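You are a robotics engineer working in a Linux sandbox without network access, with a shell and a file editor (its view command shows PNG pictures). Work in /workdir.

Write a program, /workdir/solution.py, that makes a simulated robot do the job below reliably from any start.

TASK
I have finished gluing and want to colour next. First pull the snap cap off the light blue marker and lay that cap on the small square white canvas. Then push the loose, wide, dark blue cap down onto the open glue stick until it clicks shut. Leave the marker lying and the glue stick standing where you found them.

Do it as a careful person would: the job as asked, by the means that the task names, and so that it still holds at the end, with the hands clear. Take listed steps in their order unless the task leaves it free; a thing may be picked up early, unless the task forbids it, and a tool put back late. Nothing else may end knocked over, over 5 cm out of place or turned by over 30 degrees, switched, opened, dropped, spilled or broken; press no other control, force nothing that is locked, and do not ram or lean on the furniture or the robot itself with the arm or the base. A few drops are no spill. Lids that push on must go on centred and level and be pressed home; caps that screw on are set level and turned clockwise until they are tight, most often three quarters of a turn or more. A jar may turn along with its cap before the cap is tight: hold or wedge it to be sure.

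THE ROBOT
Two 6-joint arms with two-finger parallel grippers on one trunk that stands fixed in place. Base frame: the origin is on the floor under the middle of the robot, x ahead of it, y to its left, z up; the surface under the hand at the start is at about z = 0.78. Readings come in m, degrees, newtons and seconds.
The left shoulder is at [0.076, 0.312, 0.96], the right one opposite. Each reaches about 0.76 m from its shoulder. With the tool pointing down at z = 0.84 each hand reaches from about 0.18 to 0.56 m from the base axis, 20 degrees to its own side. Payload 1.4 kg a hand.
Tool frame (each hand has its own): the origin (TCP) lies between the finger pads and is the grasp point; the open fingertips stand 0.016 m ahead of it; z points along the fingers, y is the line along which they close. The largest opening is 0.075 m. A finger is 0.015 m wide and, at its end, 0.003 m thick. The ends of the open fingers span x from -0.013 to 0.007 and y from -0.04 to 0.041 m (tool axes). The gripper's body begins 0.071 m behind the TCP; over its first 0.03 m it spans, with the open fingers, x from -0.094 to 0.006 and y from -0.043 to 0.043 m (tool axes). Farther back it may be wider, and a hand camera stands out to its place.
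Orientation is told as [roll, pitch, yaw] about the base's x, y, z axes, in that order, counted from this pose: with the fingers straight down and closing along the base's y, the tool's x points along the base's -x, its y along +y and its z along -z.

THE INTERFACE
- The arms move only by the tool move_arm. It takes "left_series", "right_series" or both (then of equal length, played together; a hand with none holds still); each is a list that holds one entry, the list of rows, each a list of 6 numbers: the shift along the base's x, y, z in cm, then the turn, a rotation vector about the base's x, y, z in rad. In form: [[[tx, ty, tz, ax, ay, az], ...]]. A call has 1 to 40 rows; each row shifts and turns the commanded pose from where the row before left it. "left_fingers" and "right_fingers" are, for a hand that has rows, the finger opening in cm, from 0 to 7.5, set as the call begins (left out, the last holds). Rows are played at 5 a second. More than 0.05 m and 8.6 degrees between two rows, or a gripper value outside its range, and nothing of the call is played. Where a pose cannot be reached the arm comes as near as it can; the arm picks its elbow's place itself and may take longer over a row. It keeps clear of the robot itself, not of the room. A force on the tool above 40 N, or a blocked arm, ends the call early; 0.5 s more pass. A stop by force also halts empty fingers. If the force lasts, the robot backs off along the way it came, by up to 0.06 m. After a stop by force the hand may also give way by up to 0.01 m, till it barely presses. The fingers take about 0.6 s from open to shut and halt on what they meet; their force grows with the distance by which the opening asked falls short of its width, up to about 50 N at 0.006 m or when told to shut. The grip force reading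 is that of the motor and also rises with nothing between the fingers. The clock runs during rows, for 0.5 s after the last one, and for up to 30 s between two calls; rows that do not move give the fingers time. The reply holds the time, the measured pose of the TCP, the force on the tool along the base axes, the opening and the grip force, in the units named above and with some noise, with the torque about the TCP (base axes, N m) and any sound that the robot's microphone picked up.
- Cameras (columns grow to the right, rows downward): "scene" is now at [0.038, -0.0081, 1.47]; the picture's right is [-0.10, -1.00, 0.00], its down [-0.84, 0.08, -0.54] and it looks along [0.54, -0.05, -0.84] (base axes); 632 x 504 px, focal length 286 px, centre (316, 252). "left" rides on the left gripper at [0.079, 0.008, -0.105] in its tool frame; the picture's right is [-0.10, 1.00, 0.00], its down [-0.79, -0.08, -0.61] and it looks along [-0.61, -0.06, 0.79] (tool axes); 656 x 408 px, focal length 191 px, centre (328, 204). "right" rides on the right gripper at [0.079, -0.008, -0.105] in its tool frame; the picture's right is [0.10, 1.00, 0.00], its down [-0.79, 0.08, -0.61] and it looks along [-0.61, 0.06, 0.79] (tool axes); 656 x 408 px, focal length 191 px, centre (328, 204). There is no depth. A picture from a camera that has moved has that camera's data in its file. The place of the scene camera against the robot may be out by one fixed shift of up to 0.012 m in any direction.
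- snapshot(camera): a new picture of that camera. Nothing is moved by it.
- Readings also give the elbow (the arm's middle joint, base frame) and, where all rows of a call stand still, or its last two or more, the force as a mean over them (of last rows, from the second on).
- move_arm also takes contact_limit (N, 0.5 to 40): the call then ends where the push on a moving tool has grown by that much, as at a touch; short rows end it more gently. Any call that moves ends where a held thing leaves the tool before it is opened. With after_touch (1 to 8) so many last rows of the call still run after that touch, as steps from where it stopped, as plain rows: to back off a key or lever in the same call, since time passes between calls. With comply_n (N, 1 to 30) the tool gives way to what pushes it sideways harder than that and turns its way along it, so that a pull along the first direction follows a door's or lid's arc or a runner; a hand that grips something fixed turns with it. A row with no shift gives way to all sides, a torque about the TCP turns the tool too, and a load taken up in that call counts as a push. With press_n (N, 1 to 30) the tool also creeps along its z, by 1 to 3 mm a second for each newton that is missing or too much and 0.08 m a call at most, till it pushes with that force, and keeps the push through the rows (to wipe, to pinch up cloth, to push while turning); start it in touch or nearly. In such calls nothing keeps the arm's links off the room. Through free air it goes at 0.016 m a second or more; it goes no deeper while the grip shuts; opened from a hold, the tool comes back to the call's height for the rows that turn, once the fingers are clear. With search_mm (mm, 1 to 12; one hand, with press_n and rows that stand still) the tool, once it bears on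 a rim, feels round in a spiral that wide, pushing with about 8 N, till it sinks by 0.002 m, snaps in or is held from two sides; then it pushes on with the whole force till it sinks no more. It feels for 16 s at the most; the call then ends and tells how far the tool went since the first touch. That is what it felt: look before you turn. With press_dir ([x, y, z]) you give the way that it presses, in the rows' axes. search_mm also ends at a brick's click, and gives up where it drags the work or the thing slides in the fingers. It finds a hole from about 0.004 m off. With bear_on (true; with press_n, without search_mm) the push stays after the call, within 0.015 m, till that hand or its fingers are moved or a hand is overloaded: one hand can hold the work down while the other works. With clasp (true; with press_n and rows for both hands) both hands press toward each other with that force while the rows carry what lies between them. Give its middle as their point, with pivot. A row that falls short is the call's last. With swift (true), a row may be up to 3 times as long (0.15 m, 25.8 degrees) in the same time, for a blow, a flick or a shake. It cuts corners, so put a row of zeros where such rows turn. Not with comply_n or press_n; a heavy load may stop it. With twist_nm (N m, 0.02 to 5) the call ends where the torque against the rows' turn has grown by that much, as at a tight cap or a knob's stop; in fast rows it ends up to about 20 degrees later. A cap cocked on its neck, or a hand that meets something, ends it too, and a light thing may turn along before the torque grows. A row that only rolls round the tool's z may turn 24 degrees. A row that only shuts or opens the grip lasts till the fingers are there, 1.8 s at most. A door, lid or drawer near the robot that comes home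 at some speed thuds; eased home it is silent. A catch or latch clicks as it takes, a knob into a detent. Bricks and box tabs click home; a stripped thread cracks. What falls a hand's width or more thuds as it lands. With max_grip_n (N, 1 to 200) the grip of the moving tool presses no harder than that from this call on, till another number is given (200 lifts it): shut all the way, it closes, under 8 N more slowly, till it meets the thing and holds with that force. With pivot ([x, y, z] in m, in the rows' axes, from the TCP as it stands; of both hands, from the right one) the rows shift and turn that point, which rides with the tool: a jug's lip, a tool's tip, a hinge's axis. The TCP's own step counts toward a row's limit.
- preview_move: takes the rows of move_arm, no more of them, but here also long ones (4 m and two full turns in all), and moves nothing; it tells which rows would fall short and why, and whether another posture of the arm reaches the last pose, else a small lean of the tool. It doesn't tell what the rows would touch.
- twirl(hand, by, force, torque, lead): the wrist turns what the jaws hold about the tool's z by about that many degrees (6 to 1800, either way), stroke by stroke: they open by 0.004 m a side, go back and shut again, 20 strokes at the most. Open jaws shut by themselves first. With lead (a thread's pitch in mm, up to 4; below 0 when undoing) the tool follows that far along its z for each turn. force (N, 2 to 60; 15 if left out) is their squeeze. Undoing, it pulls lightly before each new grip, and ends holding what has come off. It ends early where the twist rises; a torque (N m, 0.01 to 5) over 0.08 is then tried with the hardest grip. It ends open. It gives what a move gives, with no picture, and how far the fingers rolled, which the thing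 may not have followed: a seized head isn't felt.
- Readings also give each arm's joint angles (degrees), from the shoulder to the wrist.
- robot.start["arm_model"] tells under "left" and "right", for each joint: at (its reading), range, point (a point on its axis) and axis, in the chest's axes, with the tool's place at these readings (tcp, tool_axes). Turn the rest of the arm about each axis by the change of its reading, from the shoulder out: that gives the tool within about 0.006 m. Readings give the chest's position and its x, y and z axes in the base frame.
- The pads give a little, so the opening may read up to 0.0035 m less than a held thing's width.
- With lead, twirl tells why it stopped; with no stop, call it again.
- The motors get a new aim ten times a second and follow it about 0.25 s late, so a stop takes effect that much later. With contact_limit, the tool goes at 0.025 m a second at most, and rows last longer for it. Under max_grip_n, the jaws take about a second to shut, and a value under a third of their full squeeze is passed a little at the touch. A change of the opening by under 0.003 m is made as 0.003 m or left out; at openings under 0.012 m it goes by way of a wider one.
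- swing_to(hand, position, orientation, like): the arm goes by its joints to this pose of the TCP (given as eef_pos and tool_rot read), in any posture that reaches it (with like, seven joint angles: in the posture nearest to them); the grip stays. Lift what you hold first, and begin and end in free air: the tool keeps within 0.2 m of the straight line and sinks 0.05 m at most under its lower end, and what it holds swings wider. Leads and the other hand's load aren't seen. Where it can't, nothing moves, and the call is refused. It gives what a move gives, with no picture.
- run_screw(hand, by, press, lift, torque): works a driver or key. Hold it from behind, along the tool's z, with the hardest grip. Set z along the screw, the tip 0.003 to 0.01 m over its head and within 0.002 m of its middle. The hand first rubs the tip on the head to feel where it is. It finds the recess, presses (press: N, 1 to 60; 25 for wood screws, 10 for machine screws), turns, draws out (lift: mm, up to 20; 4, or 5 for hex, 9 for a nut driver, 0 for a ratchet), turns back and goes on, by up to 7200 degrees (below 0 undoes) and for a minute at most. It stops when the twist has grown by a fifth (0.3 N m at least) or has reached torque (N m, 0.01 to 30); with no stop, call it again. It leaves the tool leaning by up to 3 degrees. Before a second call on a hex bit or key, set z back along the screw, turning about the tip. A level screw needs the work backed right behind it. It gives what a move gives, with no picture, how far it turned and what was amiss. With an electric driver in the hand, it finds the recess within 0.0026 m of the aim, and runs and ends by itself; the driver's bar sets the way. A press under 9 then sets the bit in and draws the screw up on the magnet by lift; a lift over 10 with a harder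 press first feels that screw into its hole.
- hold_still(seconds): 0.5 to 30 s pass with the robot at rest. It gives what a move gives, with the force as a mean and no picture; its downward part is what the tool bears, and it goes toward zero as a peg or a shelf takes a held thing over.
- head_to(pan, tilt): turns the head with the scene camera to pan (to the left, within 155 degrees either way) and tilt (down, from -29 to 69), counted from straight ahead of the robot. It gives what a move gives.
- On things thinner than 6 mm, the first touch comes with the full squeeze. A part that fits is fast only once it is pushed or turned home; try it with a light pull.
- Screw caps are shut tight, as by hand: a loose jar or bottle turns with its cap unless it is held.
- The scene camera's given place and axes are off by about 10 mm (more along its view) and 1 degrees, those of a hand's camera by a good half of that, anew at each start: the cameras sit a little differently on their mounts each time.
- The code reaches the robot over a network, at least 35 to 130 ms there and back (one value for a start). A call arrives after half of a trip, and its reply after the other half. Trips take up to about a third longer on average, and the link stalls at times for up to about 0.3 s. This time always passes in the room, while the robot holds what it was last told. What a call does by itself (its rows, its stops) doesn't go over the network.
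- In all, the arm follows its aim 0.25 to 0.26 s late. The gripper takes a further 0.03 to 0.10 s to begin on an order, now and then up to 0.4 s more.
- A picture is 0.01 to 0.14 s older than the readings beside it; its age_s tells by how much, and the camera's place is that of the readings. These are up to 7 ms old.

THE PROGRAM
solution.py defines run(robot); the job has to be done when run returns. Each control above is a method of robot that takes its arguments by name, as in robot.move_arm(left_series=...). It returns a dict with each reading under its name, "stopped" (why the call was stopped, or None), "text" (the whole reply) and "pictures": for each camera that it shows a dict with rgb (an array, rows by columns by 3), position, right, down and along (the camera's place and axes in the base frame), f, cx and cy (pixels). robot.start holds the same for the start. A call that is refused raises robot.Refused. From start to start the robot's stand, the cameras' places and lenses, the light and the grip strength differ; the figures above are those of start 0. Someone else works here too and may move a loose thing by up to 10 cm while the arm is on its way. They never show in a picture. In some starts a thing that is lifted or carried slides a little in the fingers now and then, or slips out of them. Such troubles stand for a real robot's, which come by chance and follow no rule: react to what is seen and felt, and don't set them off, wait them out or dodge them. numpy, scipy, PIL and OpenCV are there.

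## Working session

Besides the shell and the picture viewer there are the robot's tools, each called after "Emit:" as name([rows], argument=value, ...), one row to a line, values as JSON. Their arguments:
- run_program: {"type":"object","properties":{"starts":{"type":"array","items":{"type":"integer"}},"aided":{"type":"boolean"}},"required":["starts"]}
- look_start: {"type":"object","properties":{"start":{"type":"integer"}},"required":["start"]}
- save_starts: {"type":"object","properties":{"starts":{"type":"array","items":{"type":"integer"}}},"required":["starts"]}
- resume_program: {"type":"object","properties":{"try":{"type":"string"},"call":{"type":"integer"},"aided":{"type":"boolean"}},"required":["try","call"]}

Start 0 reads:
t: 0.0
left_eef_pos: [0.2508, 0.4717, 1.0198]
left_tool_rot: [0.6, 0.1, 0.3]
left_contact_force: [0.1, 1.2, 0.0]
left_torque: [-0.01, 0.03, -0.02]
left_gripper_width: 0.0749
left_grasp_force: 0.1
left_joint angles: [-35.9, 4.4, 0.0, 90.9, 84.4, 90.6, -35.6]
left_elbow: [0.0931, 0.324, 1.223]
right_eef_pos: [0.262, -0.0803, 1.0232]
right_tool_rot: [-0.1, -0.4, 0.1]
right_contact_force: [-0.1, -0.3, -0.9]
right_torque: [0.01, 0.03, 0.01]
right_gripper_width: 0.0749
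right_grasp_force: 0.0
right_joint angles: [41.9, 13.3, 0.0, 79.7, 86.7, 90.3, 41.8]
right_elbow: [0.1202, -0.246, 1.217]
chest position: [-0.0001, -0.0, 0.9599]
chest axes: [[1.0, -0.0002, 0.0], [0.0002, 1.0, 0.0], [0.0, 0.0, 1.0]]
head pan, tilt: [-5.5, 57.3]
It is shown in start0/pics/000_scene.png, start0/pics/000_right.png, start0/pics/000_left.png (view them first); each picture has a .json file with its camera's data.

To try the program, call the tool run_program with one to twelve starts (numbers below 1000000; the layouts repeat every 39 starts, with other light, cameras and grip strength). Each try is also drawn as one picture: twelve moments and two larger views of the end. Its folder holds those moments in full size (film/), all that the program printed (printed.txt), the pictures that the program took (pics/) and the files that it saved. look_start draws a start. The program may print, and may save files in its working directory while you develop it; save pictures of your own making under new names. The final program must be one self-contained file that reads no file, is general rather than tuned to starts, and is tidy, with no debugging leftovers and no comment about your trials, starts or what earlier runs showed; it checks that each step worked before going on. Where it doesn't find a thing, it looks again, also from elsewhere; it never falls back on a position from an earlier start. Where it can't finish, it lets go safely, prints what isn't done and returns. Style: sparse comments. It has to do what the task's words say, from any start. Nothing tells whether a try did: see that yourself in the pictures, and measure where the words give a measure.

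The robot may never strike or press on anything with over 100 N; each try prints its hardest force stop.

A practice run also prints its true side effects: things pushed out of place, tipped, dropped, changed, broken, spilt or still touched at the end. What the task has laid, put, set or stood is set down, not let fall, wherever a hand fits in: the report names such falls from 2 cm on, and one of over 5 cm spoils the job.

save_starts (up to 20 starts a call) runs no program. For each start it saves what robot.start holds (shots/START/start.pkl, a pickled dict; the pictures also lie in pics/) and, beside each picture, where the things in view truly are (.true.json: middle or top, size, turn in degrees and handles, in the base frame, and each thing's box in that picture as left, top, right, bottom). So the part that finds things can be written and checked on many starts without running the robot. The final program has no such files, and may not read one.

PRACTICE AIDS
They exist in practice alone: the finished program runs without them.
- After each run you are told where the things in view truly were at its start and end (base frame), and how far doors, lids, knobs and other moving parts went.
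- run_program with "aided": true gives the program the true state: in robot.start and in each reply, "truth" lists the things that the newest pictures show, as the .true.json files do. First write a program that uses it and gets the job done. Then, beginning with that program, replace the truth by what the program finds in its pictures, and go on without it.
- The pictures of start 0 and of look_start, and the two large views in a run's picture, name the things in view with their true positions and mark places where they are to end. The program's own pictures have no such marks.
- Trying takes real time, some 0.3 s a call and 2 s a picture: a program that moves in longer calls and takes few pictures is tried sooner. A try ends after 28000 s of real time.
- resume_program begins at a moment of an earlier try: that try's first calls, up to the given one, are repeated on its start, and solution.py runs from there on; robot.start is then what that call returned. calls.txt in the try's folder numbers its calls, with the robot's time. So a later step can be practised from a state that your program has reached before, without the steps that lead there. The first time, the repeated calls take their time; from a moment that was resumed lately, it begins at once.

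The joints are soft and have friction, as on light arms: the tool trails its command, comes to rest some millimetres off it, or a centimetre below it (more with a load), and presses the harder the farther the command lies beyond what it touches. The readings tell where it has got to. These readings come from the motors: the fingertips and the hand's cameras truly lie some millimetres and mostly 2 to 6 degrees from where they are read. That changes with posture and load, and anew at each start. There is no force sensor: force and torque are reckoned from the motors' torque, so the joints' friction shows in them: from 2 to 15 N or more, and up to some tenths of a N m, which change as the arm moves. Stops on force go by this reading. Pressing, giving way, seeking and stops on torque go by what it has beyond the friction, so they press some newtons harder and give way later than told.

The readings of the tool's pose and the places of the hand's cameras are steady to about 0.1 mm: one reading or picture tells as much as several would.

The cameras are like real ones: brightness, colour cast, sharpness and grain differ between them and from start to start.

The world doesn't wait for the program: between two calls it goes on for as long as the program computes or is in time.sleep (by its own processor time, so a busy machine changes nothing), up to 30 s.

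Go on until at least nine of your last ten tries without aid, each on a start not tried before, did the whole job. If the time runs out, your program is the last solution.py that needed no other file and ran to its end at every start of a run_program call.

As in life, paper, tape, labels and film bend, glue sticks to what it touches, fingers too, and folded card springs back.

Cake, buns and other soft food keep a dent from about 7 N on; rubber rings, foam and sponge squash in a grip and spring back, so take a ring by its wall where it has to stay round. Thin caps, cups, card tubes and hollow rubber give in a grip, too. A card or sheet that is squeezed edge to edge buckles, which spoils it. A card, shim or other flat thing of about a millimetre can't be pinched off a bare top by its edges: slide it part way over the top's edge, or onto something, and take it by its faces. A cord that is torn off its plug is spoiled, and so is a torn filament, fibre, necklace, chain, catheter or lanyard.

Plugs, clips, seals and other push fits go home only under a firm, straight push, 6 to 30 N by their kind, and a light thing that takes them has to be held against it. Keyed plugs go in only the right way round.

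```bash
cd /workdir; ls -laR . | head -50; cat start0/pics/*.json; nproc; free -g; python3 -V; pip list 2>/dev/null
```

```text
.:
total 16
drwxr-xr-x  4 agent agent 4096 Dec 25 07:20 .
drwxr-xr-x 22 root  root  4096 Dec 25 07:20 ..
drwxr-xr-x  2 agent agent 4096 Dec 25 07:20 pics
drwxr-xr-x  3 agent agent 4096 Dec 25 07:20 start0

./pics:
total 8
drwxr-xr-x 2 agent agent 4096 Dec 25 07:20 .
drwxr-xr-x 4 agent agent 4096 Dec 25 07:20 ..

./start0:
total 12
drwxr-xr-x 3 agent agent 4096 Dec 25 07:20 .
drwxr-xr-x 4 agent agent 4096 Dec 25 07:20 ..
drwxr-xr-x 2 agent agent 4096 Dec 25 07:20 pics

./start0/pics:
total 1156
drwxr-xr-x 2 agent agent   4096 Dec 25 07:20 .
drwxr-xr-x 3 agent agent   4096 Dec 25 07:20 ..
-rw-r--r-- 1 agent agent    199 Jan  1  1970 000_left.json
-rw-r--r-- 1 agent agent 398135 Jan  1  1970 000_left.png
-rw-r--r-- 1 agent agent    200 Jan  1  1970 000_right.json
-rw-r--r-- 1 agent agent 354632 Jan  1  1970 000_right.png
-rw-r--r-- 1 agent agent    195 Jan  1  1970 000_scene.json
-rw-r--r-- 1 agent agent 405287 Jan  1  1970 000_scene.png
{"position": [0.1717, 0.4772, 1.1253], "right": [0.0923, 0.9957, 0.0086], "down": [0.7884, -0.0783, 0.6102], "along": [0.6083, -0.0496, -0.7921], "f": 190.8, "cx": 328.0, "cy": 204.0, "age_s": 0.022}{"position": [0.1814, -0.0894, 1.1283], "right": [-0.0989, 0.9951, -0.0041], "down": [0.7819, 0.0803, 0.6183], "along": [0.6156, 0.0579, -0.7859], "f": 190.8, "cx": 328.0, "cy": 204.0, "age_s": 0.038}{"position": [0.038, -0.0081, 1.47], "right": [-0.0963, -0.9954, 0.0], "down": [-0.8375, 0.081, -0.5404], "along": [0.5379, -0.052, -0.8414], "f": 286.4, "cx": 316.0, "cy": 252.0, "age_s": 0.029}2
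               total        used        free      shared  buff/cache   available
Mem:               3           0           3           0           0           3
Swap:              0           0           0
Python 3.13.15
```

View /workdir/start0/pics/000_scene.png

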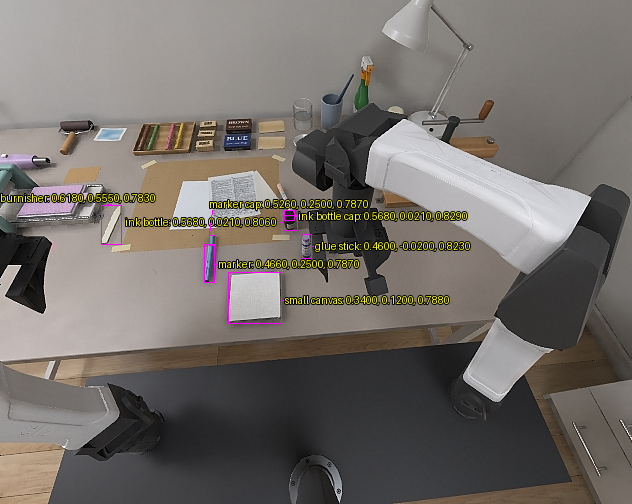

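View /workdir/start0/pics/000_right.png

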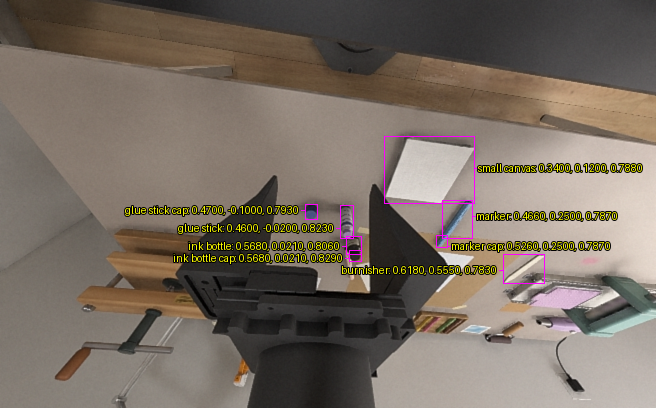

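View /workdir/start0/pics/000_left.png

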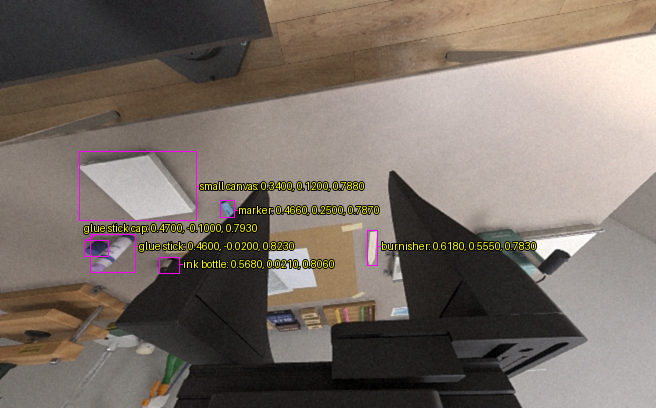

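Emit:
save_starts(starts=[0,1,2,3,4,5,6,7,8,9,10,11,12,13,14,15,16,17,18,19])

```text
shots/0: start.pkl, pics/000_scene.true.json, pics/000_right.true.json, pics/000_left.true.json
shots/1: start.pkl, pics/000_scene.true.json, pics/000_right.true.json, pics/000_left.true.json
shots/2: start.pkl, pics/000_scene.true.json, pics/000_right.true.json, pics/000_left.true.json
shots/3: start.pkl, pics/000_scene.true.json, pics/000_right.true.json, pics/000_left.true.json
shots/4: start.pkl, pics/000_scene.true.json, pics/000_right.true.json, pics/000_left.true.json
shots/5: start.pkl, pics/000_scene.true.json, pics/000_right.true.json, pics/000_left.true.json
shots/6: start.pkl, pics/000_scene.true.json, pics/000_right.true.json, pics/000_left.true.json
shots/7: start.pkl, pics/000_scene.true.json, pics/000_right.true.json, pics/000_left.true.json
shots/8: start.pkl, pics/000_scene.true.json, pics/000_right.true.json, pics/000_left.true.json
shots/9: start.pkl, pics/000_scene.true.json, pics/000_right.true.json, pics/000_left.true.json
shots/10: start.pkl, pics/000_scene.true.json, pics/000_right.true.json, pics/000_left.true.json
shots/11: start.pkl, pics/000_scene.true.json, pics/000_right.true.json, pics/000_left.true.json
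shots/12: start.pkl, pics/000_scene.true.json, pics/000_right.true.json, pics/000_left.true.json
shots/13: start.pkl, pics/000_scene.true.json, pics/000_right.true.json, pics/000_left.true.json
shots/14: start.pkl, pics/000_scene.true.json, pics/000_right.true.json, pics/000_left.true.json
shots/15: start.pkl, pics/000_scene.true.json, pics/000_right.true.json, pics/000_left.true.json
shots/16: start.pkl, pics/000_scene.true.json, pics/000_right.true.json, pics/000_left.true.json
shots/17: start.pkl, pics/000_scene.true.json, pics/000_right.true.json, pics/000_left.true.json
shots/18: start.pkl, pics/000_scene.true.json, pics/000_right.true.json, pics/000_left.true.json
shots/19: start.pkl, pics/000_scene.true.json, pics/000_right.true.json, pics/000_left.true.json
```

```bash
cd /workdir; ls -R shots | head -40; cat shots/0/pics/*scene*.true.json; python3 -c "import numpy, scipy, cv2, PIL; print(numpy.__version__, scipy.__version__, cv2.__version__, PIL.__version__)"; python3 -c "import matplotlib" ; python3 -c "import torch"; python3 -c "import sklearn"; which gcc g++ cc
```

```text
shots:
0
1
10
11
12
13
14
15
16
17
18
19
2
3
4
5
6
7
8
9

shots/0:
pics
start.pkl

shots/0/pics:
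000_left.json
000_left.png
000_left.true.json
000_right.json
000_right.png
000_right.true.json
000_scene.json
000_scene.png
000_scene.true.json

shots/1:
pics
start.pkl
{"time_s": 0.0, "things": [{"name": "marker", "centre": [0.466, 0.25, 0.787], "size": [0.015, 0.014, 0.142], "yaw": -90.0, "tilt": 90, "foot_top_z": [0.78, 0.794], "box": [204, 244, 214, 282]}, {"name": "glue stick", "centre": [0.46, -0.02, 0.823], "size": [0.026, 0.026, 0.087], "yaw": -90.0, "tilt": 0, "foot_top_z": [0.78, 0.867], "box": [301, 234, 311, 258]}, {"name": "glue stick cap", "centre": [0.47, -0.1, 0.793], "size": [0.027, 0.027, 0.026], "yaw": -90.0, "tilt": 0, "foot_top_z": [0.78, 0.806]}, {"name": "small canvas", "centre": [0.34, 0.12, 0.788], "size": [0.127, 0.127, 0.016], "yaw": -90.0, "tilt": 0, "foot_top_z": [0.78, 0.796], "box": [228, 272, 281, 323]}, {"name": "ink bottle cap", "centre": [0.568, 0.021, 0.829], "size": [0.028, 0.028, 0.014], "yaw": -140.0, "tilt": 0, "foot_top_z": [0.822, 0.836], "box": [284, 210, 294, 220]}, {"name": "ink bottle", "centre": [0.568, 0.021, 0.806], "size": [0.038, 0.038, 0.053], "yaw": -140.0, "tilt": 0, "foot_top_z": [0.78, 0.833], "box": [283, 215, 297, 230]}, {"name": "marker cap", "centre": [0.526, 0.25, 0.787], "size": [0.015, 0.014, 0.035], "yaw": -90.0, "tilt": 90, "foot_top_z": [0.78, 0.794], "box": [209, 235, 215, 245]}, {"name": "burnisher", "centre": [0.618, 0.555, 0.783], "size": [0.145, 0.022, 0.006], "yaw": -3.0, "tilt": 0, "foot_top_z": [0.78, 0.786], "box": [101, 205, 121, 244]}]}2.3.5 1.16.1 4.12.0 12.3.0Traceback (most recent call last):
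  File "<string>", line 1, in <module>
    import matplotlib
ModuleNotFoundError: No module named 'matplotlib'
Traceback (most recent call last):
  File "<string>", line 1, in <module>
    import torch
ModuleNotFoundError: No module named 'torch'
Traceback (most recent call last):
  File "<string>", line 1, in <module>
    import sklearn
ModuleNotFoundError: No module named 'sklearn'
which: no gcc in (/usr/local/sbin:/usr/local/bin:/usr/sbin:/usr/bin:/sbin:/bin)
which: no g++ in (/usr/local/sbin:/usr/local/bin:/usr/sbin:/usr/bin:/sbin:/bin)
which: no cc in (/usr/local/sbin:/usr/local/bin:/usr/sbin:/usr/bin:/sbin:/bin)
```

```bash
cd /workdir; cat > tools_list.py <<'E'
import json,glob,sys,pickle
for s in sorted(int(p.split('/')[1]) for p in glob.glob('shots/*')):
    th={}
    for c in ['scene','left','right']:
        for t in json.load(open(f'shots/{s}/pics/000_{c}.true.json'))['things']:
            th[t['name']]=t
    st=pickle.load(open(f'shots/{s}/start.pkl','rb'))
    print('--',s,st['left_eef_pos'],st['right_eef_pos'],st.get('head pan, tilt'))
    for n in sorted(th):
        t=th[n]
        print('   ',n,t['centre'],t['size'],t['yaw'],t['tilt'])
E
python3 tools_list.py; python3 -c "
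import pickle
st=pickle.load(open('shots/0/start.pkl','rb'))
for k,v in st.items():
    if k!='pictures': print(k,repr(v))
print({k:(v if k!='rgb' else v.shape) for k,v in st['pictures']['left'].items()})
"
```

```text
-- 0 [0.2508, 0.4717, 1.0198] [0.262, -0.0803, 1.0232] [-5.5, 57.3]
    burnisher [0.618, 0.555, 0.783] [0.145, 0.022, 0.006] -3.0 0
    glue stick [0.46, -0.02, 0.823] [0.026, 0.026, 0.087] -90.0 0
    glue stick cap [0.47, -0.1, 0.793] [0.027, 0.027, 0.026] -90.0 0
    ink bottle [0.568, 0.021, 0.806] [0.038, 0.038, 0.053] -140.0 0
    ink bottle cap [0.568, 0.021, 0.829] [0.028, 0.028, 0.014] -140.0 0
    marker [0.466, 0.25, 0.787] [0.015, 0.014, 0.142] -90.0 90
    marker cap [0.526, 0.25, 0.787] [0.015, 0.014, 0.035] -90.0 90
    small canvas [0.34, 0.12, 0.788] [0.127, 0.127, 0.016] -90.0 0
-- 1 [0.2677, 0.4529, 1.0231] [0.256, -0.0976, 1.0237] [9.8, 62.9]
    glue stick [0.56, -0.07, 0.823] [0.026, 0.026, 0.087] -90.0 0
    glue stick cap [0.57, -0.15, 0.793] [0.027, 0.027, 0.026] -90.0 0
    marker [0.566, 0.2, 0.787] [0.015, 0.014, 0.142] -90.0 90
    small canvas [0.44, 0.07, 0.788] [0.127, 0.127, 0.016] -90.0 0
-- 2 [0.2699, 0.452, 1.0214] [0.3017, -0.1397, 1.0225] [-12.4, 66.0]
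    burnisher [0.618, 0.505, 0.783] [0.145, 0.022, 0.006] -3.0 0
    glue stick [0.46, -0.07, 0.823] [0.026, 0.026, 0.087] -90.0 0
    glue stick cap [0.47, -0.15, 0.793] [0.027, 0.027, 0.026] -90.0 0
    ink bottle [0.568, -0.029, 0.806] [0.038, 0.038, 0.053] -140.0 0
    ink bottle cap [0.568, -0.029, 0.829] [0.028, 0.028, 0.014] -140.0 0
    marker [0.663, -0.021, 0.787] [0.015, 0.014, 0.142] -73.0 90
    marker cap [0.526, 0.2, 0.787] [0.015, 0.014, 0.035] -90.0 90
    small canvas [0.34, 0.07, 0.788] [0.127, 0.127, 0.016] -90.0 0
-- 3 [0.2683, 0.4526, 1.0219] [0.2534, -0.101, 1.0232] [22.0, 58.7]
    glue stick [0.51, -0.07, 0.823] [0.026, 0.026, 0.087] -90.0 0
    glue stick cap [0.52, -0.15, 0.793] [0.027, 0.027, 0.026] -90.0 0
    ink bottle [0.618, -0.028, 0.806] [0.038, 0.038, 0.053] -140.0 0
    ink bottle cap [0.618, -0.028, 0.829] [0.028, 0.028, 0.014] -140.0 0
    marker [0.516, 0.2, 0.787] [0.015, 0.014, 0.142] -90.0 90
    small canvas [0.39, 0.07, 0.788] [0.127, 0.127, 0.016] -90.0 0
-- 4 [0.2502, 0.4721, 1.0191] [0.2556, -0.0947, 1.0228] [-5.9, 61.5]
    burnisher [0.618, 0.555, 0.783] [0.145, 0.022, 0.006] -3.0 0
    glue stick [0.46, -0.02, 0.823] [0.026, 0.026, 0.087] -90.0 0
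    glue stick cap [0.47, -0.1, 0.793] [0.027, 0.027, 0.026] -90.0 0
    ink bottle [0.568, 0.021, 0.806] [0.038, 0.038, 0.053] -140.0 0
    ink bottle cap [0.568, 0.021, 0.829] [0.028, 0.028, 0.014] -140.0 0
    marker [0.466, 0.25, 0.787] [0.015, 0.014, 0.142] -90.0 90
    marker cap [0.526, 0.25, 0.787] [0.015, 0.014, 0.035] -90.0 90
    small canvas [0.34, 0.12, 0.788] [0.127, 0.127, 0.016] -90.0 0
-- 5 [0.2683, 0.4537, 1.0203] [0.3033, -0.1412, 1.0237] [-10.9, 58.7]
    glue stick [0.56, -0.07, 0.823] [0.026, 0.026, 0.087] -90.0 0
    glue stick cap [0.57, -0.15, 0.793] [0.027, 0.027, 0.026] -90.0 0
    ink bottle [0.668, -0.029, 0.806] [0.038, 0.038, 0.053] -140.0 0
    ink bottle cap [0.668, -0.029, 0.829] [0.028, 0.028, 0.014] -140.0 0
    marker [0.566, 0.2, 0.787] [0.015, 0.014, 0.142] -90.0 90
    small canvas [0.44, 0.07, 0.788] [0.127, 0.127, 0.016] -90.0 0
-- 6 [0.2695, 0.4518, 1.0205] [0.2883, -0.1665, 1.0233] [9.8, 68.6]
    burnisher [0.618, 0.505, 0.783] [0.145, 0.022, 0.006] -3.0 0
    glue stick [0.46, -0.07, 0.823] [0.026, 0.026, 0.087] -90.0 0
    glue stick cap [0.47, -0.15, 0.793] [0.027, 0.027, 0.026] -90.0 0
    ink bottle [0.568, -0.029, 0.806] [0.038, 0.038, 0.053] -140.0 0
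    ink bottle cap [0.568, -0.029, 0.829] [0.028, 0.028, 0.014] -140.0 0
    marker [0.466, 0.2, 0.787] [0.015, 0.014, 0.142] -90.0 90
    marker cap [0.526, 0.2, 0.787] [0.015, 0.014, 0.035] -90.0 90
    small canvas [0.34, 0.07, 0.788] [0.127, 0.127, 0.016] -90.0 0
-- 7 [0.2707, 0.456, 1.022] [0.2961, -0.1512, 1.0233] [-0.6, 66.3]
    glue stick [0.51, -0.07, 0.823] [0.026, 0.026, 0.087] -90.0 0
    glue stick cap [0.52, -0.15, 0.793] [0.027, 0.027, 0.026] -90.0 0
    ink bottle [0.618, -0.029, 0.806] [0.038, 0.038, 0.053] -140.0 0
    ink bottle cap [0.618, -0.029, 0.829] [0.028, 0.028, 0.014] -140.0 0
    marker [0.516, 0.2, 0.787] [0.015, 0.014, 0.142] -90.0 90
    small canvas [0.39, 0.07, 0.788] [0.127, 0.127, 0.016] -90.0 0
-- 8 [0.251, 0.4724, 1.0196] [0.258, -0.091, 1.023] [-6.8, 61.0]
    burnisher [0.618, 0.555, 0.783] [0.145, 0.022, 0.006] -3.0 0
    glue stick [0.46, -0.02, 0.823] [0.026, 0.026, 0.087] -90.0 0
    glue stick cap [0.47, -0.1, 0.793] [0.027, 0.027, 0.026] -90.0 0
    ink bottle [0.568, 0.022, 0.806] [0.038, 0.038, 0.053] -140.0 0
    ink bottle cap [0.568, 0.022, 0.829] [0.028, 0.028, 0.014] -140.0 0
    marker [0.466, 0.25, 0.787] [0.015, 0.014, 0.142] -90.0 90
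    marker cap [0.526, 0.25, 0.787] [0.015, 0.014, 0.035] -90.0 90
    small canvas [0.34, 0.12, 0.788] [0.127, 0.127, 0.016] -90.0 0
-- 9 [0.2681, 0.4534, 1.0206] [0.2962, -0.151, 1.0228] [8.0, 46.3]
    glue stick [0.56, -0.07, 0.823] [0.026, 0.026, 0.087] -90.0 0
    glue stick cap [0.57, -0.15, 0.793] [0.027, 0.027, 0.026] -90.0 0
    ink bottle cap [0.668, -0.029, 0.829] [0.028, 0.028, 0.014] -140.0 0
    marker [0.566, 0.2, 0.787] [0.015, 0.014, 0.142] -90.0 90
    small canvas [0.44, 0.07, 0.788] [0.127, 0.127, 0.016] -90.0 0
-- 10 [0.2706, 0.4512, 1.0224] [0.2483, -0.1144, 1.0223] [7.9, 47.2]
    burnisher [0.618, 0.505, 0.783] [0.145, 0.022, 0.006] -3.0 0
    glue stick [0.46, -0.07, 0.823] [0.026, 0.026, 0.087] -90.0 0
    glue stick cap [0.47, -0.15, 0.793] [0.027, 0.027, 0.026] -90.0 0
    ink bottle [0.568, -0.029, 0.806] [0.038, 0.038, 0.053] -140.0 0
    ink bottle cap [0.568, -0.029, 0.829] [0.028, 0.028, 0.014] -140.0 0
    marker [0.466, 0.2, 0.787] [0.015, 0.014, 0.142] -90.0 90
    marker cap [0.526, 0.2, 0.787] [0.015, 0.014, 0.035] -90.0 90
    small canvas [0.34, 0.07, 0.788] [0.127, 0.127, 0.016] -90.0 0
-- 11 [0.2715, 0.4557, 1.0214] [0.2509, -0.1099, 1.0225] [-8.7, 47.2]
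    glue stick [0.51, -0.07, 0.823] [0.026, 0.026, 0.087] -90.0 0
    glue stick cap [0.52, -0.15, 0.793] [0.027, 0.027, 0.026] -90.0 0
    ink bottle [0.618, -0.029, 0.806] [0.038, 0.038, 0.053] -140.0 0
    ink bottle cap [0.618, -0.029, 0.829] [0.028, 0.028, 0.014] -140.0 0
    marker [0.516, 0.2, 0.787] [0.015, 0.014, 0.142] -90.0 90
    small canvas [0.39, 0.07, 0.788] [0.127, 0.127, 0.016] -90.0 0
-- 12 [0.2535, 0.4766, 1.0213] [0.2593, -0.087, 1.0233] [25.8, 55.5]
    burnisher [0.618, 0.555, 0.783] [0.145, 0.022, 0.006] -3.0 0
    glue stick [0.46, -0.02, 0.823] [0.026, 0.026, 0.087] -90.0 0
    glue stick cap [0.47, -0.1, 0.793] [0.027, 0.027, 0.026] -90.0 0
    ink bottle [0.568, 0.021, 0.806] [0.038, 0.038, 0.053] -140.0 0
    ink bottle cap [0.568, 0.021, 0.829] [0.028, 0.028, 0.014] -140.0 0
    marker [0.466, 0.25, 0.787] [0.015, 0.014, 0.142] -90.0 90
    marker cap [0.526, 0.25, 0.787] [0.015, 0.014, 0.035] -90.0 90
    small canvas [0.34, 0.12, 0.788] [0.127, 0.127, 0.016] -90.0 0
-- 13 [0.2678, 0.4539, 1.0195] [0.2868, -0.1703, 1.0231] [17.6, 52.7]
    glue stick [0.56, -0.07, 0.823] [0.026, 0.026, 0.087] -90.0 0
    glue stick cap [0.57, -0.15, 0.793] [0.027, 0.027, 0.026] -90.0 0
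    ink bottle cap [0.668, -0.029, 0.829] [0.028, 0.028, 0.014] -140.0 0
    marker [0.566, 0.2, 0.787] [0.015, 0.014, 0.142] -90.0 90
    small canvas [0.44, 0.07, 0.788] [0.127, 0.127, 0.016] -90.0 0
-- 14 [0.2692, 0.4514, 1.021] [0.3006, -0.1421, 1.0234] [-13.8, 52.6]
    burnisher [0.618, 0.505, 0.783] [0.145, 0.022, 0.006] -3.0 0
    glue stick [0.46, -0.07, 0.823] [0.026, 0.026, 0.087] -90.0 0
    glue stick cap [0.47, -0.15, 0.793] [0.027, 0.027, 0.026] -90.0 0
    ink bottle [0.568, -0.029, 0.806] [0.038, 0.038, 0.053] -140.0 0
    ink bottle cap [0.568, -0.029, 0.829] [0.028, 0.028, 0.014] -140.0 0
    marker [0.663, -0.021, 0.787] [0.015, 0.014, 0.142] -73.0 90
    marker cap [0.526, 0.2, 0.787] [0.015, 0.014, 0.035] -90.0 90
    small canvas [0.34, 0.07, 0.788] [0.127, 0.127, 0.016] -90.0 0
-- 15 [0.2694, 0.4529, 1.0218] [0.3004, -0.1484, 1.0233] [-7.7, 64.8]
    glue stick [0.51, -0.07, 0.823] [0.026, 0.026, 0.087] -90.0 0
    glue stick cap [0.52, -0.15, 0.793] [0.027, 0.027, 0.026] -90.0 0
    ink bottle [0.618, -0.029, 0.806] [0.038, 0.038, 0.053] -140.0 0
    ink bottle cap [0.618, -0.029, 0.829] [0.028, 0.028, 0.014] -140.0 0
    marker [0.516, 0.2, 0.787] [0.015, 0.014, 0.142] -90.0 90
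    small canvas [0.39, 0.07, 0.788] [0.127, 0.127, 0.016] -90.0 0
-- 16 [0.2992, 0.1498, 1.0237] [0.2612, -0.0772, 1.0239] [-6.6, 48.2]
    glue stick [0.46, -0.02, 0.823] [0.026, 0.026, 0.087] -90.0 0
    glue stick cap [0.47, -0.1, 0.793] [0.027, 0.027, 0.026] -90.0 0
    ink bottle [0.568, 0.021, 0.806] [0.038, 0.038, 0.053] -140.0 0
    ink bottle cap [0.568, 0.021, 0.829] [0.028, 0.028, 0.014] -140.0 0
    marker [0.663, 0.029, 0.787] [0.015, 0.014, 0.142] -73.0 90
    marker cap [0.526, 0.25, 0.787] [0.015, 0.014, 0.035] -90.0 90
    small canvas [0.34, 0.12, 0.788] [0.127, 0.127, 0.016] -90.0 0
-- 17 [0.2683, 0.452, 1.0244] [0.3026, -0.1412, 1.0236] [-7.1, 46.7]
    glue stick [0.56, -0.07, 0.823] [0.026, 0.026, 0.087] -90.0 0
    glue stick cap [0.57, -0.15, 0.793] [0.027, 0.027, 0.026] -90.0 0
    ink bottle [0.668, -0.029, 0.806] [0.038, 0.038, 0.053] -140.0 0
    ink bottle cap [0.668, -0.029, 0.829] [0.028, 0.028, 0.014] -140.0 0
    marker [0.566, 0.2, 0.787] [0.015, 0.014, 0.142] -90.0 90
    small canvas [0.44, 0.07, 0.788] [0.127, 0.127, 0.016] -90.0 0
-- 18 [0.2654, 0.4492, 1.0229] [0.2959, -0.1526, 1.023] [19.0, 58.0]
    burnisher [0.618, 0.505, 0.783] [0.145, 0.022, 0.006] -3.0 0
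    glue stick [0.46, -0.07, 0.823] [0.026, 0.026, 0.087] -90.0 0
    glue stick cap [0.47, -0.15, 0.793] [0.027, 0.027, 0.026] -90.0 0
    ink bottle [0.568, -0.029, 0.806] [0.038, 0.038, 0.053] -140.0 0
    ink bottle cap [0.568, -0.029, 0.829] [0.028, 0.028, 0.014] -140.0 0
    marker [0.663, -0.021, 0.787] [0.015, 0.014, 0.142] -73.0 90
    marker cap [0.526, 0.2, 0.787] [0.015, 0.014, 0.035] -90.0 90
    small canvas [0.34, 0.07, 0.788] [0.127, 0.127, 0.016] -90.0 0
-- 19 [0.2684, 0.4526, 1.0214] [0.2861, -0.1697, 1.0231] [-10.6, 46.7]
    glue stick [0.51, -0.07, 0.823] [0.026, 0.026, 0.087] -90.0 0
    glue stick cap [0.52, -0.15, 0.793] [0.027, 0.027, 0.026] -90.0 0
    ink bottle [0.618, -0.029, 0.806] [0.038, 0.038, 0.053] -140.0 0
    ink bottle cap [0.618, -0.029, 0.829] [0.028, 0.028, 0.014] -140.0 0
    marker [0.516, 0.2, 0.787] [0.015, 0.014, 0.142] -90.0 90
    small canvas [0.39, 0.07, 0.788] [0.127, 0.127, 0.016] -90.0 0
stopped None
text 't: 0.0\nleft_eef_pos: [0.2508, 0.4717, 1.0198]\nleft_tool_rot: [0.6, 0.1, 0.3]\nleft_contact_force: [0.1, 1.2, 0.0]\nleft_torque: [-0.01, 0.03, -0.02]\nleft_gripper_width: 0.0749\nleft_grasp_force: 0.1\nleft_joint angles: [-35.9, 4.4, 0.0, 90.9, 84.4, 90.6, -35.6]\nleft_elbow: [0.0931, 0.324, 1.223]\nright_eef_pos: [0.262, -0.0803, 1.0232]\nright_tool_rot: [-0.1, -0.4, 0.1]\nright_contact_force: [-0.1, -0.3, -0.9]\nright_torque: [0.01, 0.03, 0.01]\nright_gripper_width: 0.0749\nright_grasp_force: 0.0\nright_joint angles: [41.9, 13.3, 0.0, 79.7, 86.7, 90.3, 41.8]\nright_elbow: [0.1202, -0.246, 1.217]\nchest position: [-0.0001, -0.0, 0.9599]\nchest axes: [[1.0, -0.0002, 0.0], [0.0002, 1.0, 0.0], [0.0, 0.0, 1.0]]\nhead pan, tilt: [-5.5, 57.3]'
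t 0.0
left_eef_pos [0.2508, 0.4717, 1.0198]
left_tool_rot [0.6, 0.1, 0.3]
left_contact_force [0.1, 1.2, 0.0]
left_torque [-0.01, 0.03, -0.02]
left_gripper_width 0.0749
left_grasp_force 0.1
left_joint angles [-35.9, 4.4, 0.0, 90.9, 84.4, 90.6, -35.6]
left_elbow [0.0931, 0.324, 1.223]
right_eef_pos [0.262, -0.0803, 1.0232]
right_tool_rot [-0.1, -0.4, 0.1]
right_contact_force [-0.1, -0.3, -0.9]
right_torque [0.01, 0.03, 0.01]
right_gripper_width 0.0749
right_grasp_force 0.0
right_joint angles [41.9, 13.3, 0.0, 79.7, 86.7, 90.3, 41.8]
right_elbow [0.1202, -0.246, 1.217]
chest position [-0.0001, -0.0, 0.9599]
chest axes [[1.0, -0.0002, 0.0], [0.0002, 1.0, 0.0], [0.0, 0.0, 1.0]]
head pan, tilt [-5.5, 57.3]
arm_model {'left': {'at': [-35.93, 4.43, 0.0, 90.92, 84.43, 90.57, -35.59], 'range': [[-148.0, 173.0], [-88.0, 118.0], [0.0, 0.0], [2.0, 175.0], [-88.0, 88.0], [2.0, 178.0], [-118.0, 118.0]], 'point': [[0.06, 0.3, -0.0409], [0.0762, 0.3117, 0.0], [0.0762, 0.3117, 0.0], [0.0927, 0.3237, 0.2632], [0.2948, 0.4701, 0.3001], [0.327, 0.4935, 0.2263], [0.2949, 0.4707, 0.1908]], 'axis': [[0.0, 0.0, -1.0], [-0.5868, 0.8097, 0.0], [0.0, 0.0, 0.0], [-0.5868, 0.8097, 0.0], [-0.5868, 0.8097, 0.0], [0.8097, 0.5868, 0.0039], [0.0027, -0.0104, 0.9999]], 'slides': [False, False, False, False, False, False, False], 'tcp': [0.2505, 0.4718, 0.0599], 'tool_axes': [[-1.0, -0.0059, 0.0026], [-0.0059, 0.9999, 0.0104], [-0.0027, 0.0104, -0.9999]]}, 'right': {'at': [41.93, 13.32, 0.0, 79.72, 86.71, 90.35, 41.82], 'range': [[-148.0, 173.0], [-88.0, 118.0], [0.0, 0.0], [2.0, 175.0], [-88.0, 88.0], [2.0, 178.0], [-118.0, 118.0]], 'point': [[0.06, -0.3, -0.0409], [0.0749, -0.2866, 0.0], [0.0749, -0.2866, 0.0], [0.1201, -0.246, 0.2569], [0.3045, -0.0804, 0.3039], [0.3341, -0.0538, 0.23], [0.305, -0.0802,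 0.1946]], 'axis': [[0.0, 0.0, 1.0], [-0.6683, 0.7439, 0.0], [0.0, 0.0, 0.0], [-0.6683, 0.7439, 0.0], [-0.6683, 0.7439, 0.0], [-0.7439, -0.6683, -0.0044], [0.0073, -0.0015, -1.0]], 'slides': [False, False, False, False, False, False, False], 'tcp': [0.2619, -0.0805, 0.0632], 'tool_axes': [[-1.0, -0.002, -0.0073], [-0.0019, 1.0, -0.0015], [0.0073, -0.0015, -1.0]]}}
{'position': array([0.1717, 0.4772, 1.1253]), 'right': array([0.0923, 0.9957, 0.0086]), 'down': array([ 0.7884, -0.0783,  0.6102]), 'along': array([ 0.6083, -0.0496, -0.7921]), 'f': 190.8, 'cx': 328.0, 'cy': 204.0, 'age_s': 0.022, 'rgb': (408, 656, 3)}
```

```bash
cd /workdir; mkdir -p view; python3 -c "
from PIL import Image
import numpy as np
for nm,ss in (('a',[1,2,3,5]),('b',[6,9,12,16])):
    ims=[Image.open(f'shots/{s}/pics/000_scene.png').convert('RGB') for s in ss]
    W,H=ims[0].size
    o=Image.new('RGB',(2*W,2*H))
    for i,m in enumerate(ims): o.paste(m,((i%2)*W,(i//2)*H))
    o.save(f'view/m_{nm}.png')
"; cat shots/2/pics/000_scene.true.json
```

```text
{"time_s": 0.0, "things": [{"name": "marker", "centre": [0.466, 0.2, 0.787], "size": [0.015, 0.014, 0.142], "yaw": -90.0, "tilt": 90, "foot_top_z": [0.78, 0.794], "box": [183, 206, 191, 248]}, {"name": "glue stick", "centre": [0.46, -0.07, 0.823], "size": [0.026, 0.026, 0.087], "yaw": -90.0, "tilt": 0, "foot_top_z": [0.78, 0.867], "box": [289, 183, 301, 211]}, {"name": "glue stick cap", "centre": [0.47, -0.15, 0.793], "size": [0.027, 0.027, 0.026], "yaw": -90.0, "tilt": 0, "foot_top_z": [0.78, 0.806], "box": [324, 188, 331, 202]}, {"name": "small canvas", "centre": [0.34, 0.07, 0.788], "size": [0.127, 0.127, 0.016], "yaw": -90.0, "tilt": 0, "foot_top_z": [0.78, 0.796], "box": [215, 228, 277, 289]}, {"name": "ink bottle cap", "centre": [0.568, -0.029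, 0.829], "size": [0.028, 0.028, 0.014], "yaw": -140.0, "tilt": 0, "foot_top_z": [0.822, 0.836], "box": [265, 157, 277, 169]}, {"name": "ink bottle", "centre": [0.568, -0.029, 0.806], "size": [0.038, 0.038, 0.053], "yaw": -140.0, "tilt": 0, "foot_top_z": [0.78, 0.833], "box": [264, 163, 280, 181]}, {"name": "burnisher", "centre": [0.618, 0.505, 0.783], "size": [0.145, 0.022, 0.006], "yaw": -3.0, "tilt": 0, "foot_top_z": [0.78, 0.786], "box": [54, 170, 71, 217]}, {"name": "marker cap", "centre": [0.526, 0.2, 0.787], "size": [0.015, 0.014, 0.035], "yaw": -90.0, "tilt": 90, "foot_top_z": [0.78, 0.794], "box": [182, 194, 189, 207]}, {"name": "marker", "centre": [0.663, -0.021, 0.787], "size": [0.015, 0.014, 0.142], "yaw": -73.0, "tilt": 90, "foot_top_z": [0.78, 0.794], "box": [256, 136, 278, 164]}]}
```

View /workdir/view/m_a.png

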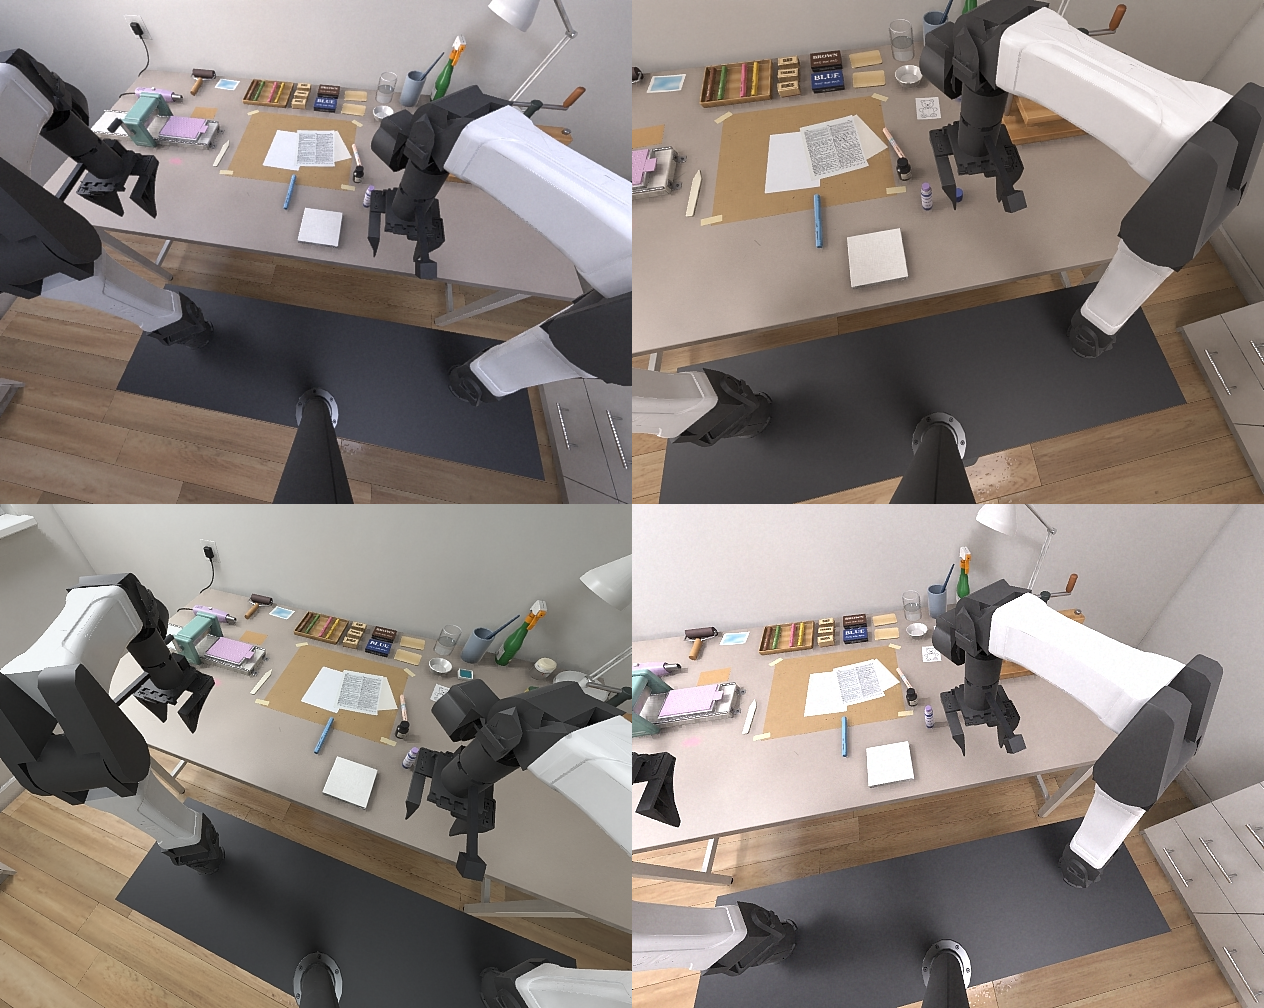

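View /workdir/view/m_b.png

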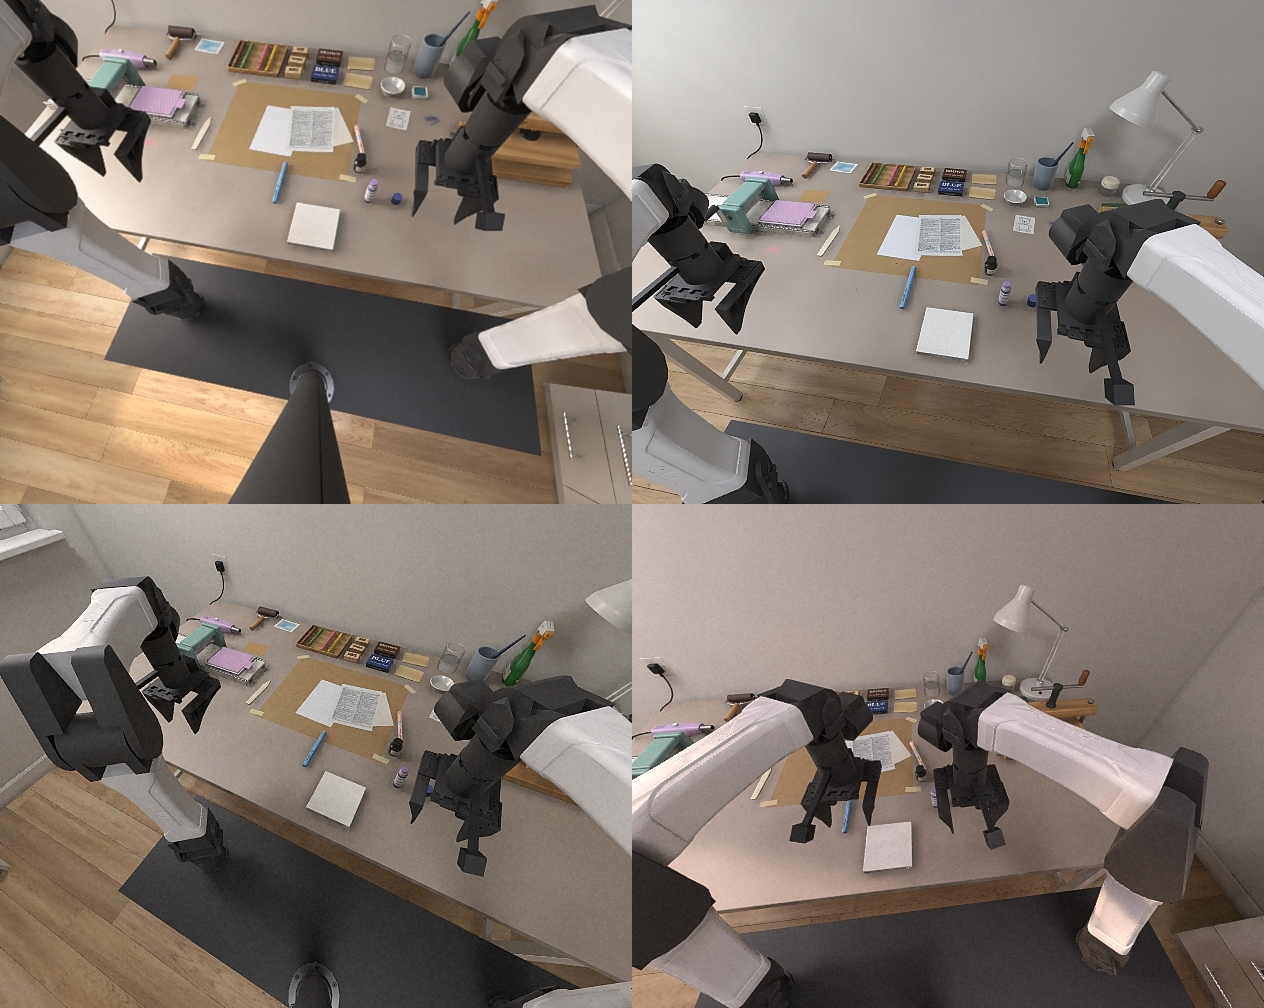

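Emit:
save_starts(starts=[20,21,22,23,24,25,26,27,28,29,30,31,32,33,34,35,36,37,38])

```text
shots/20: start.pkl, pics/000_scene.true.json, pics/000_right.true.json, pics/000_left.true.json
shots/21: start.pkl, pics/000_scene.true.json, pics/000_right.true.json, pics/000_left.true.json
shots/22: start.pkl, pics/000_scene.true.json, pics/000_right.true.json, pics/000_left.true.json
shots/23: start.pkl, pics/000_scene.true.json, pics/000_right.true.json, pics/000_left.true.json
shots/24: start.pkl, pics/000_scene.true.json, pics/000_right.true.json, pics/000_left.true.json
shots/25: start.pkl, pics/000_scene.true.json, pics/000_right.true.json, pics/000_left.true.json
shots/26: start.pkl, pics/000_scene.true.json, pics/000_right.true.json, pics/000_left.true.json
shots/27: start.pkl, pics/000_scene.true.json, pics/000_right.true.json, pics/000_left.true.json
shots/28: start.pkl, pics/000_scene.true.json, pics/000_right.true.json, pics/000_left.true.json
shots/29: start.pkl, pics/000_scene.true.json, pics/000_right.true.json, pics/000_left.true.json
shots/30: start.pkl, pics/000_scene.true.json, pics/000_right.true.json, pics/000_left.true.json
shots/31: start.pkl, pics/000_scene.true.json, pics/000_right.true.json, pics/000_left.true.json
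shots/32: start.pkl, pics/000_scene.true.json, pics/000_right.true.json, pics/000_left.true.json
shots/33: start.pkl, pics/000_scene.true.json, pics/000_right.true.json, pics/000_left.true.json
shots/34: start.pkl, pics/000_scene.true.json, pics/000_right.true.json, pics/000_left.true.json
shots/35: start.pkl, pics/000_scene.true.json, pics/000_right.true.json, pics/000_left.true.json
shots/36: start.pkl, pics/000_scene.true.json, pics/000_right.true.json, pics/000_left.true.json
shots/37: start.pkl, pics/000_scene.true.json, pics/000_right.true.json, pics/000_left.true.json
shots/38: start.pkl, pics/000_scene.true.json, pics/000_right.true.json, pics/000_left.true.json
```

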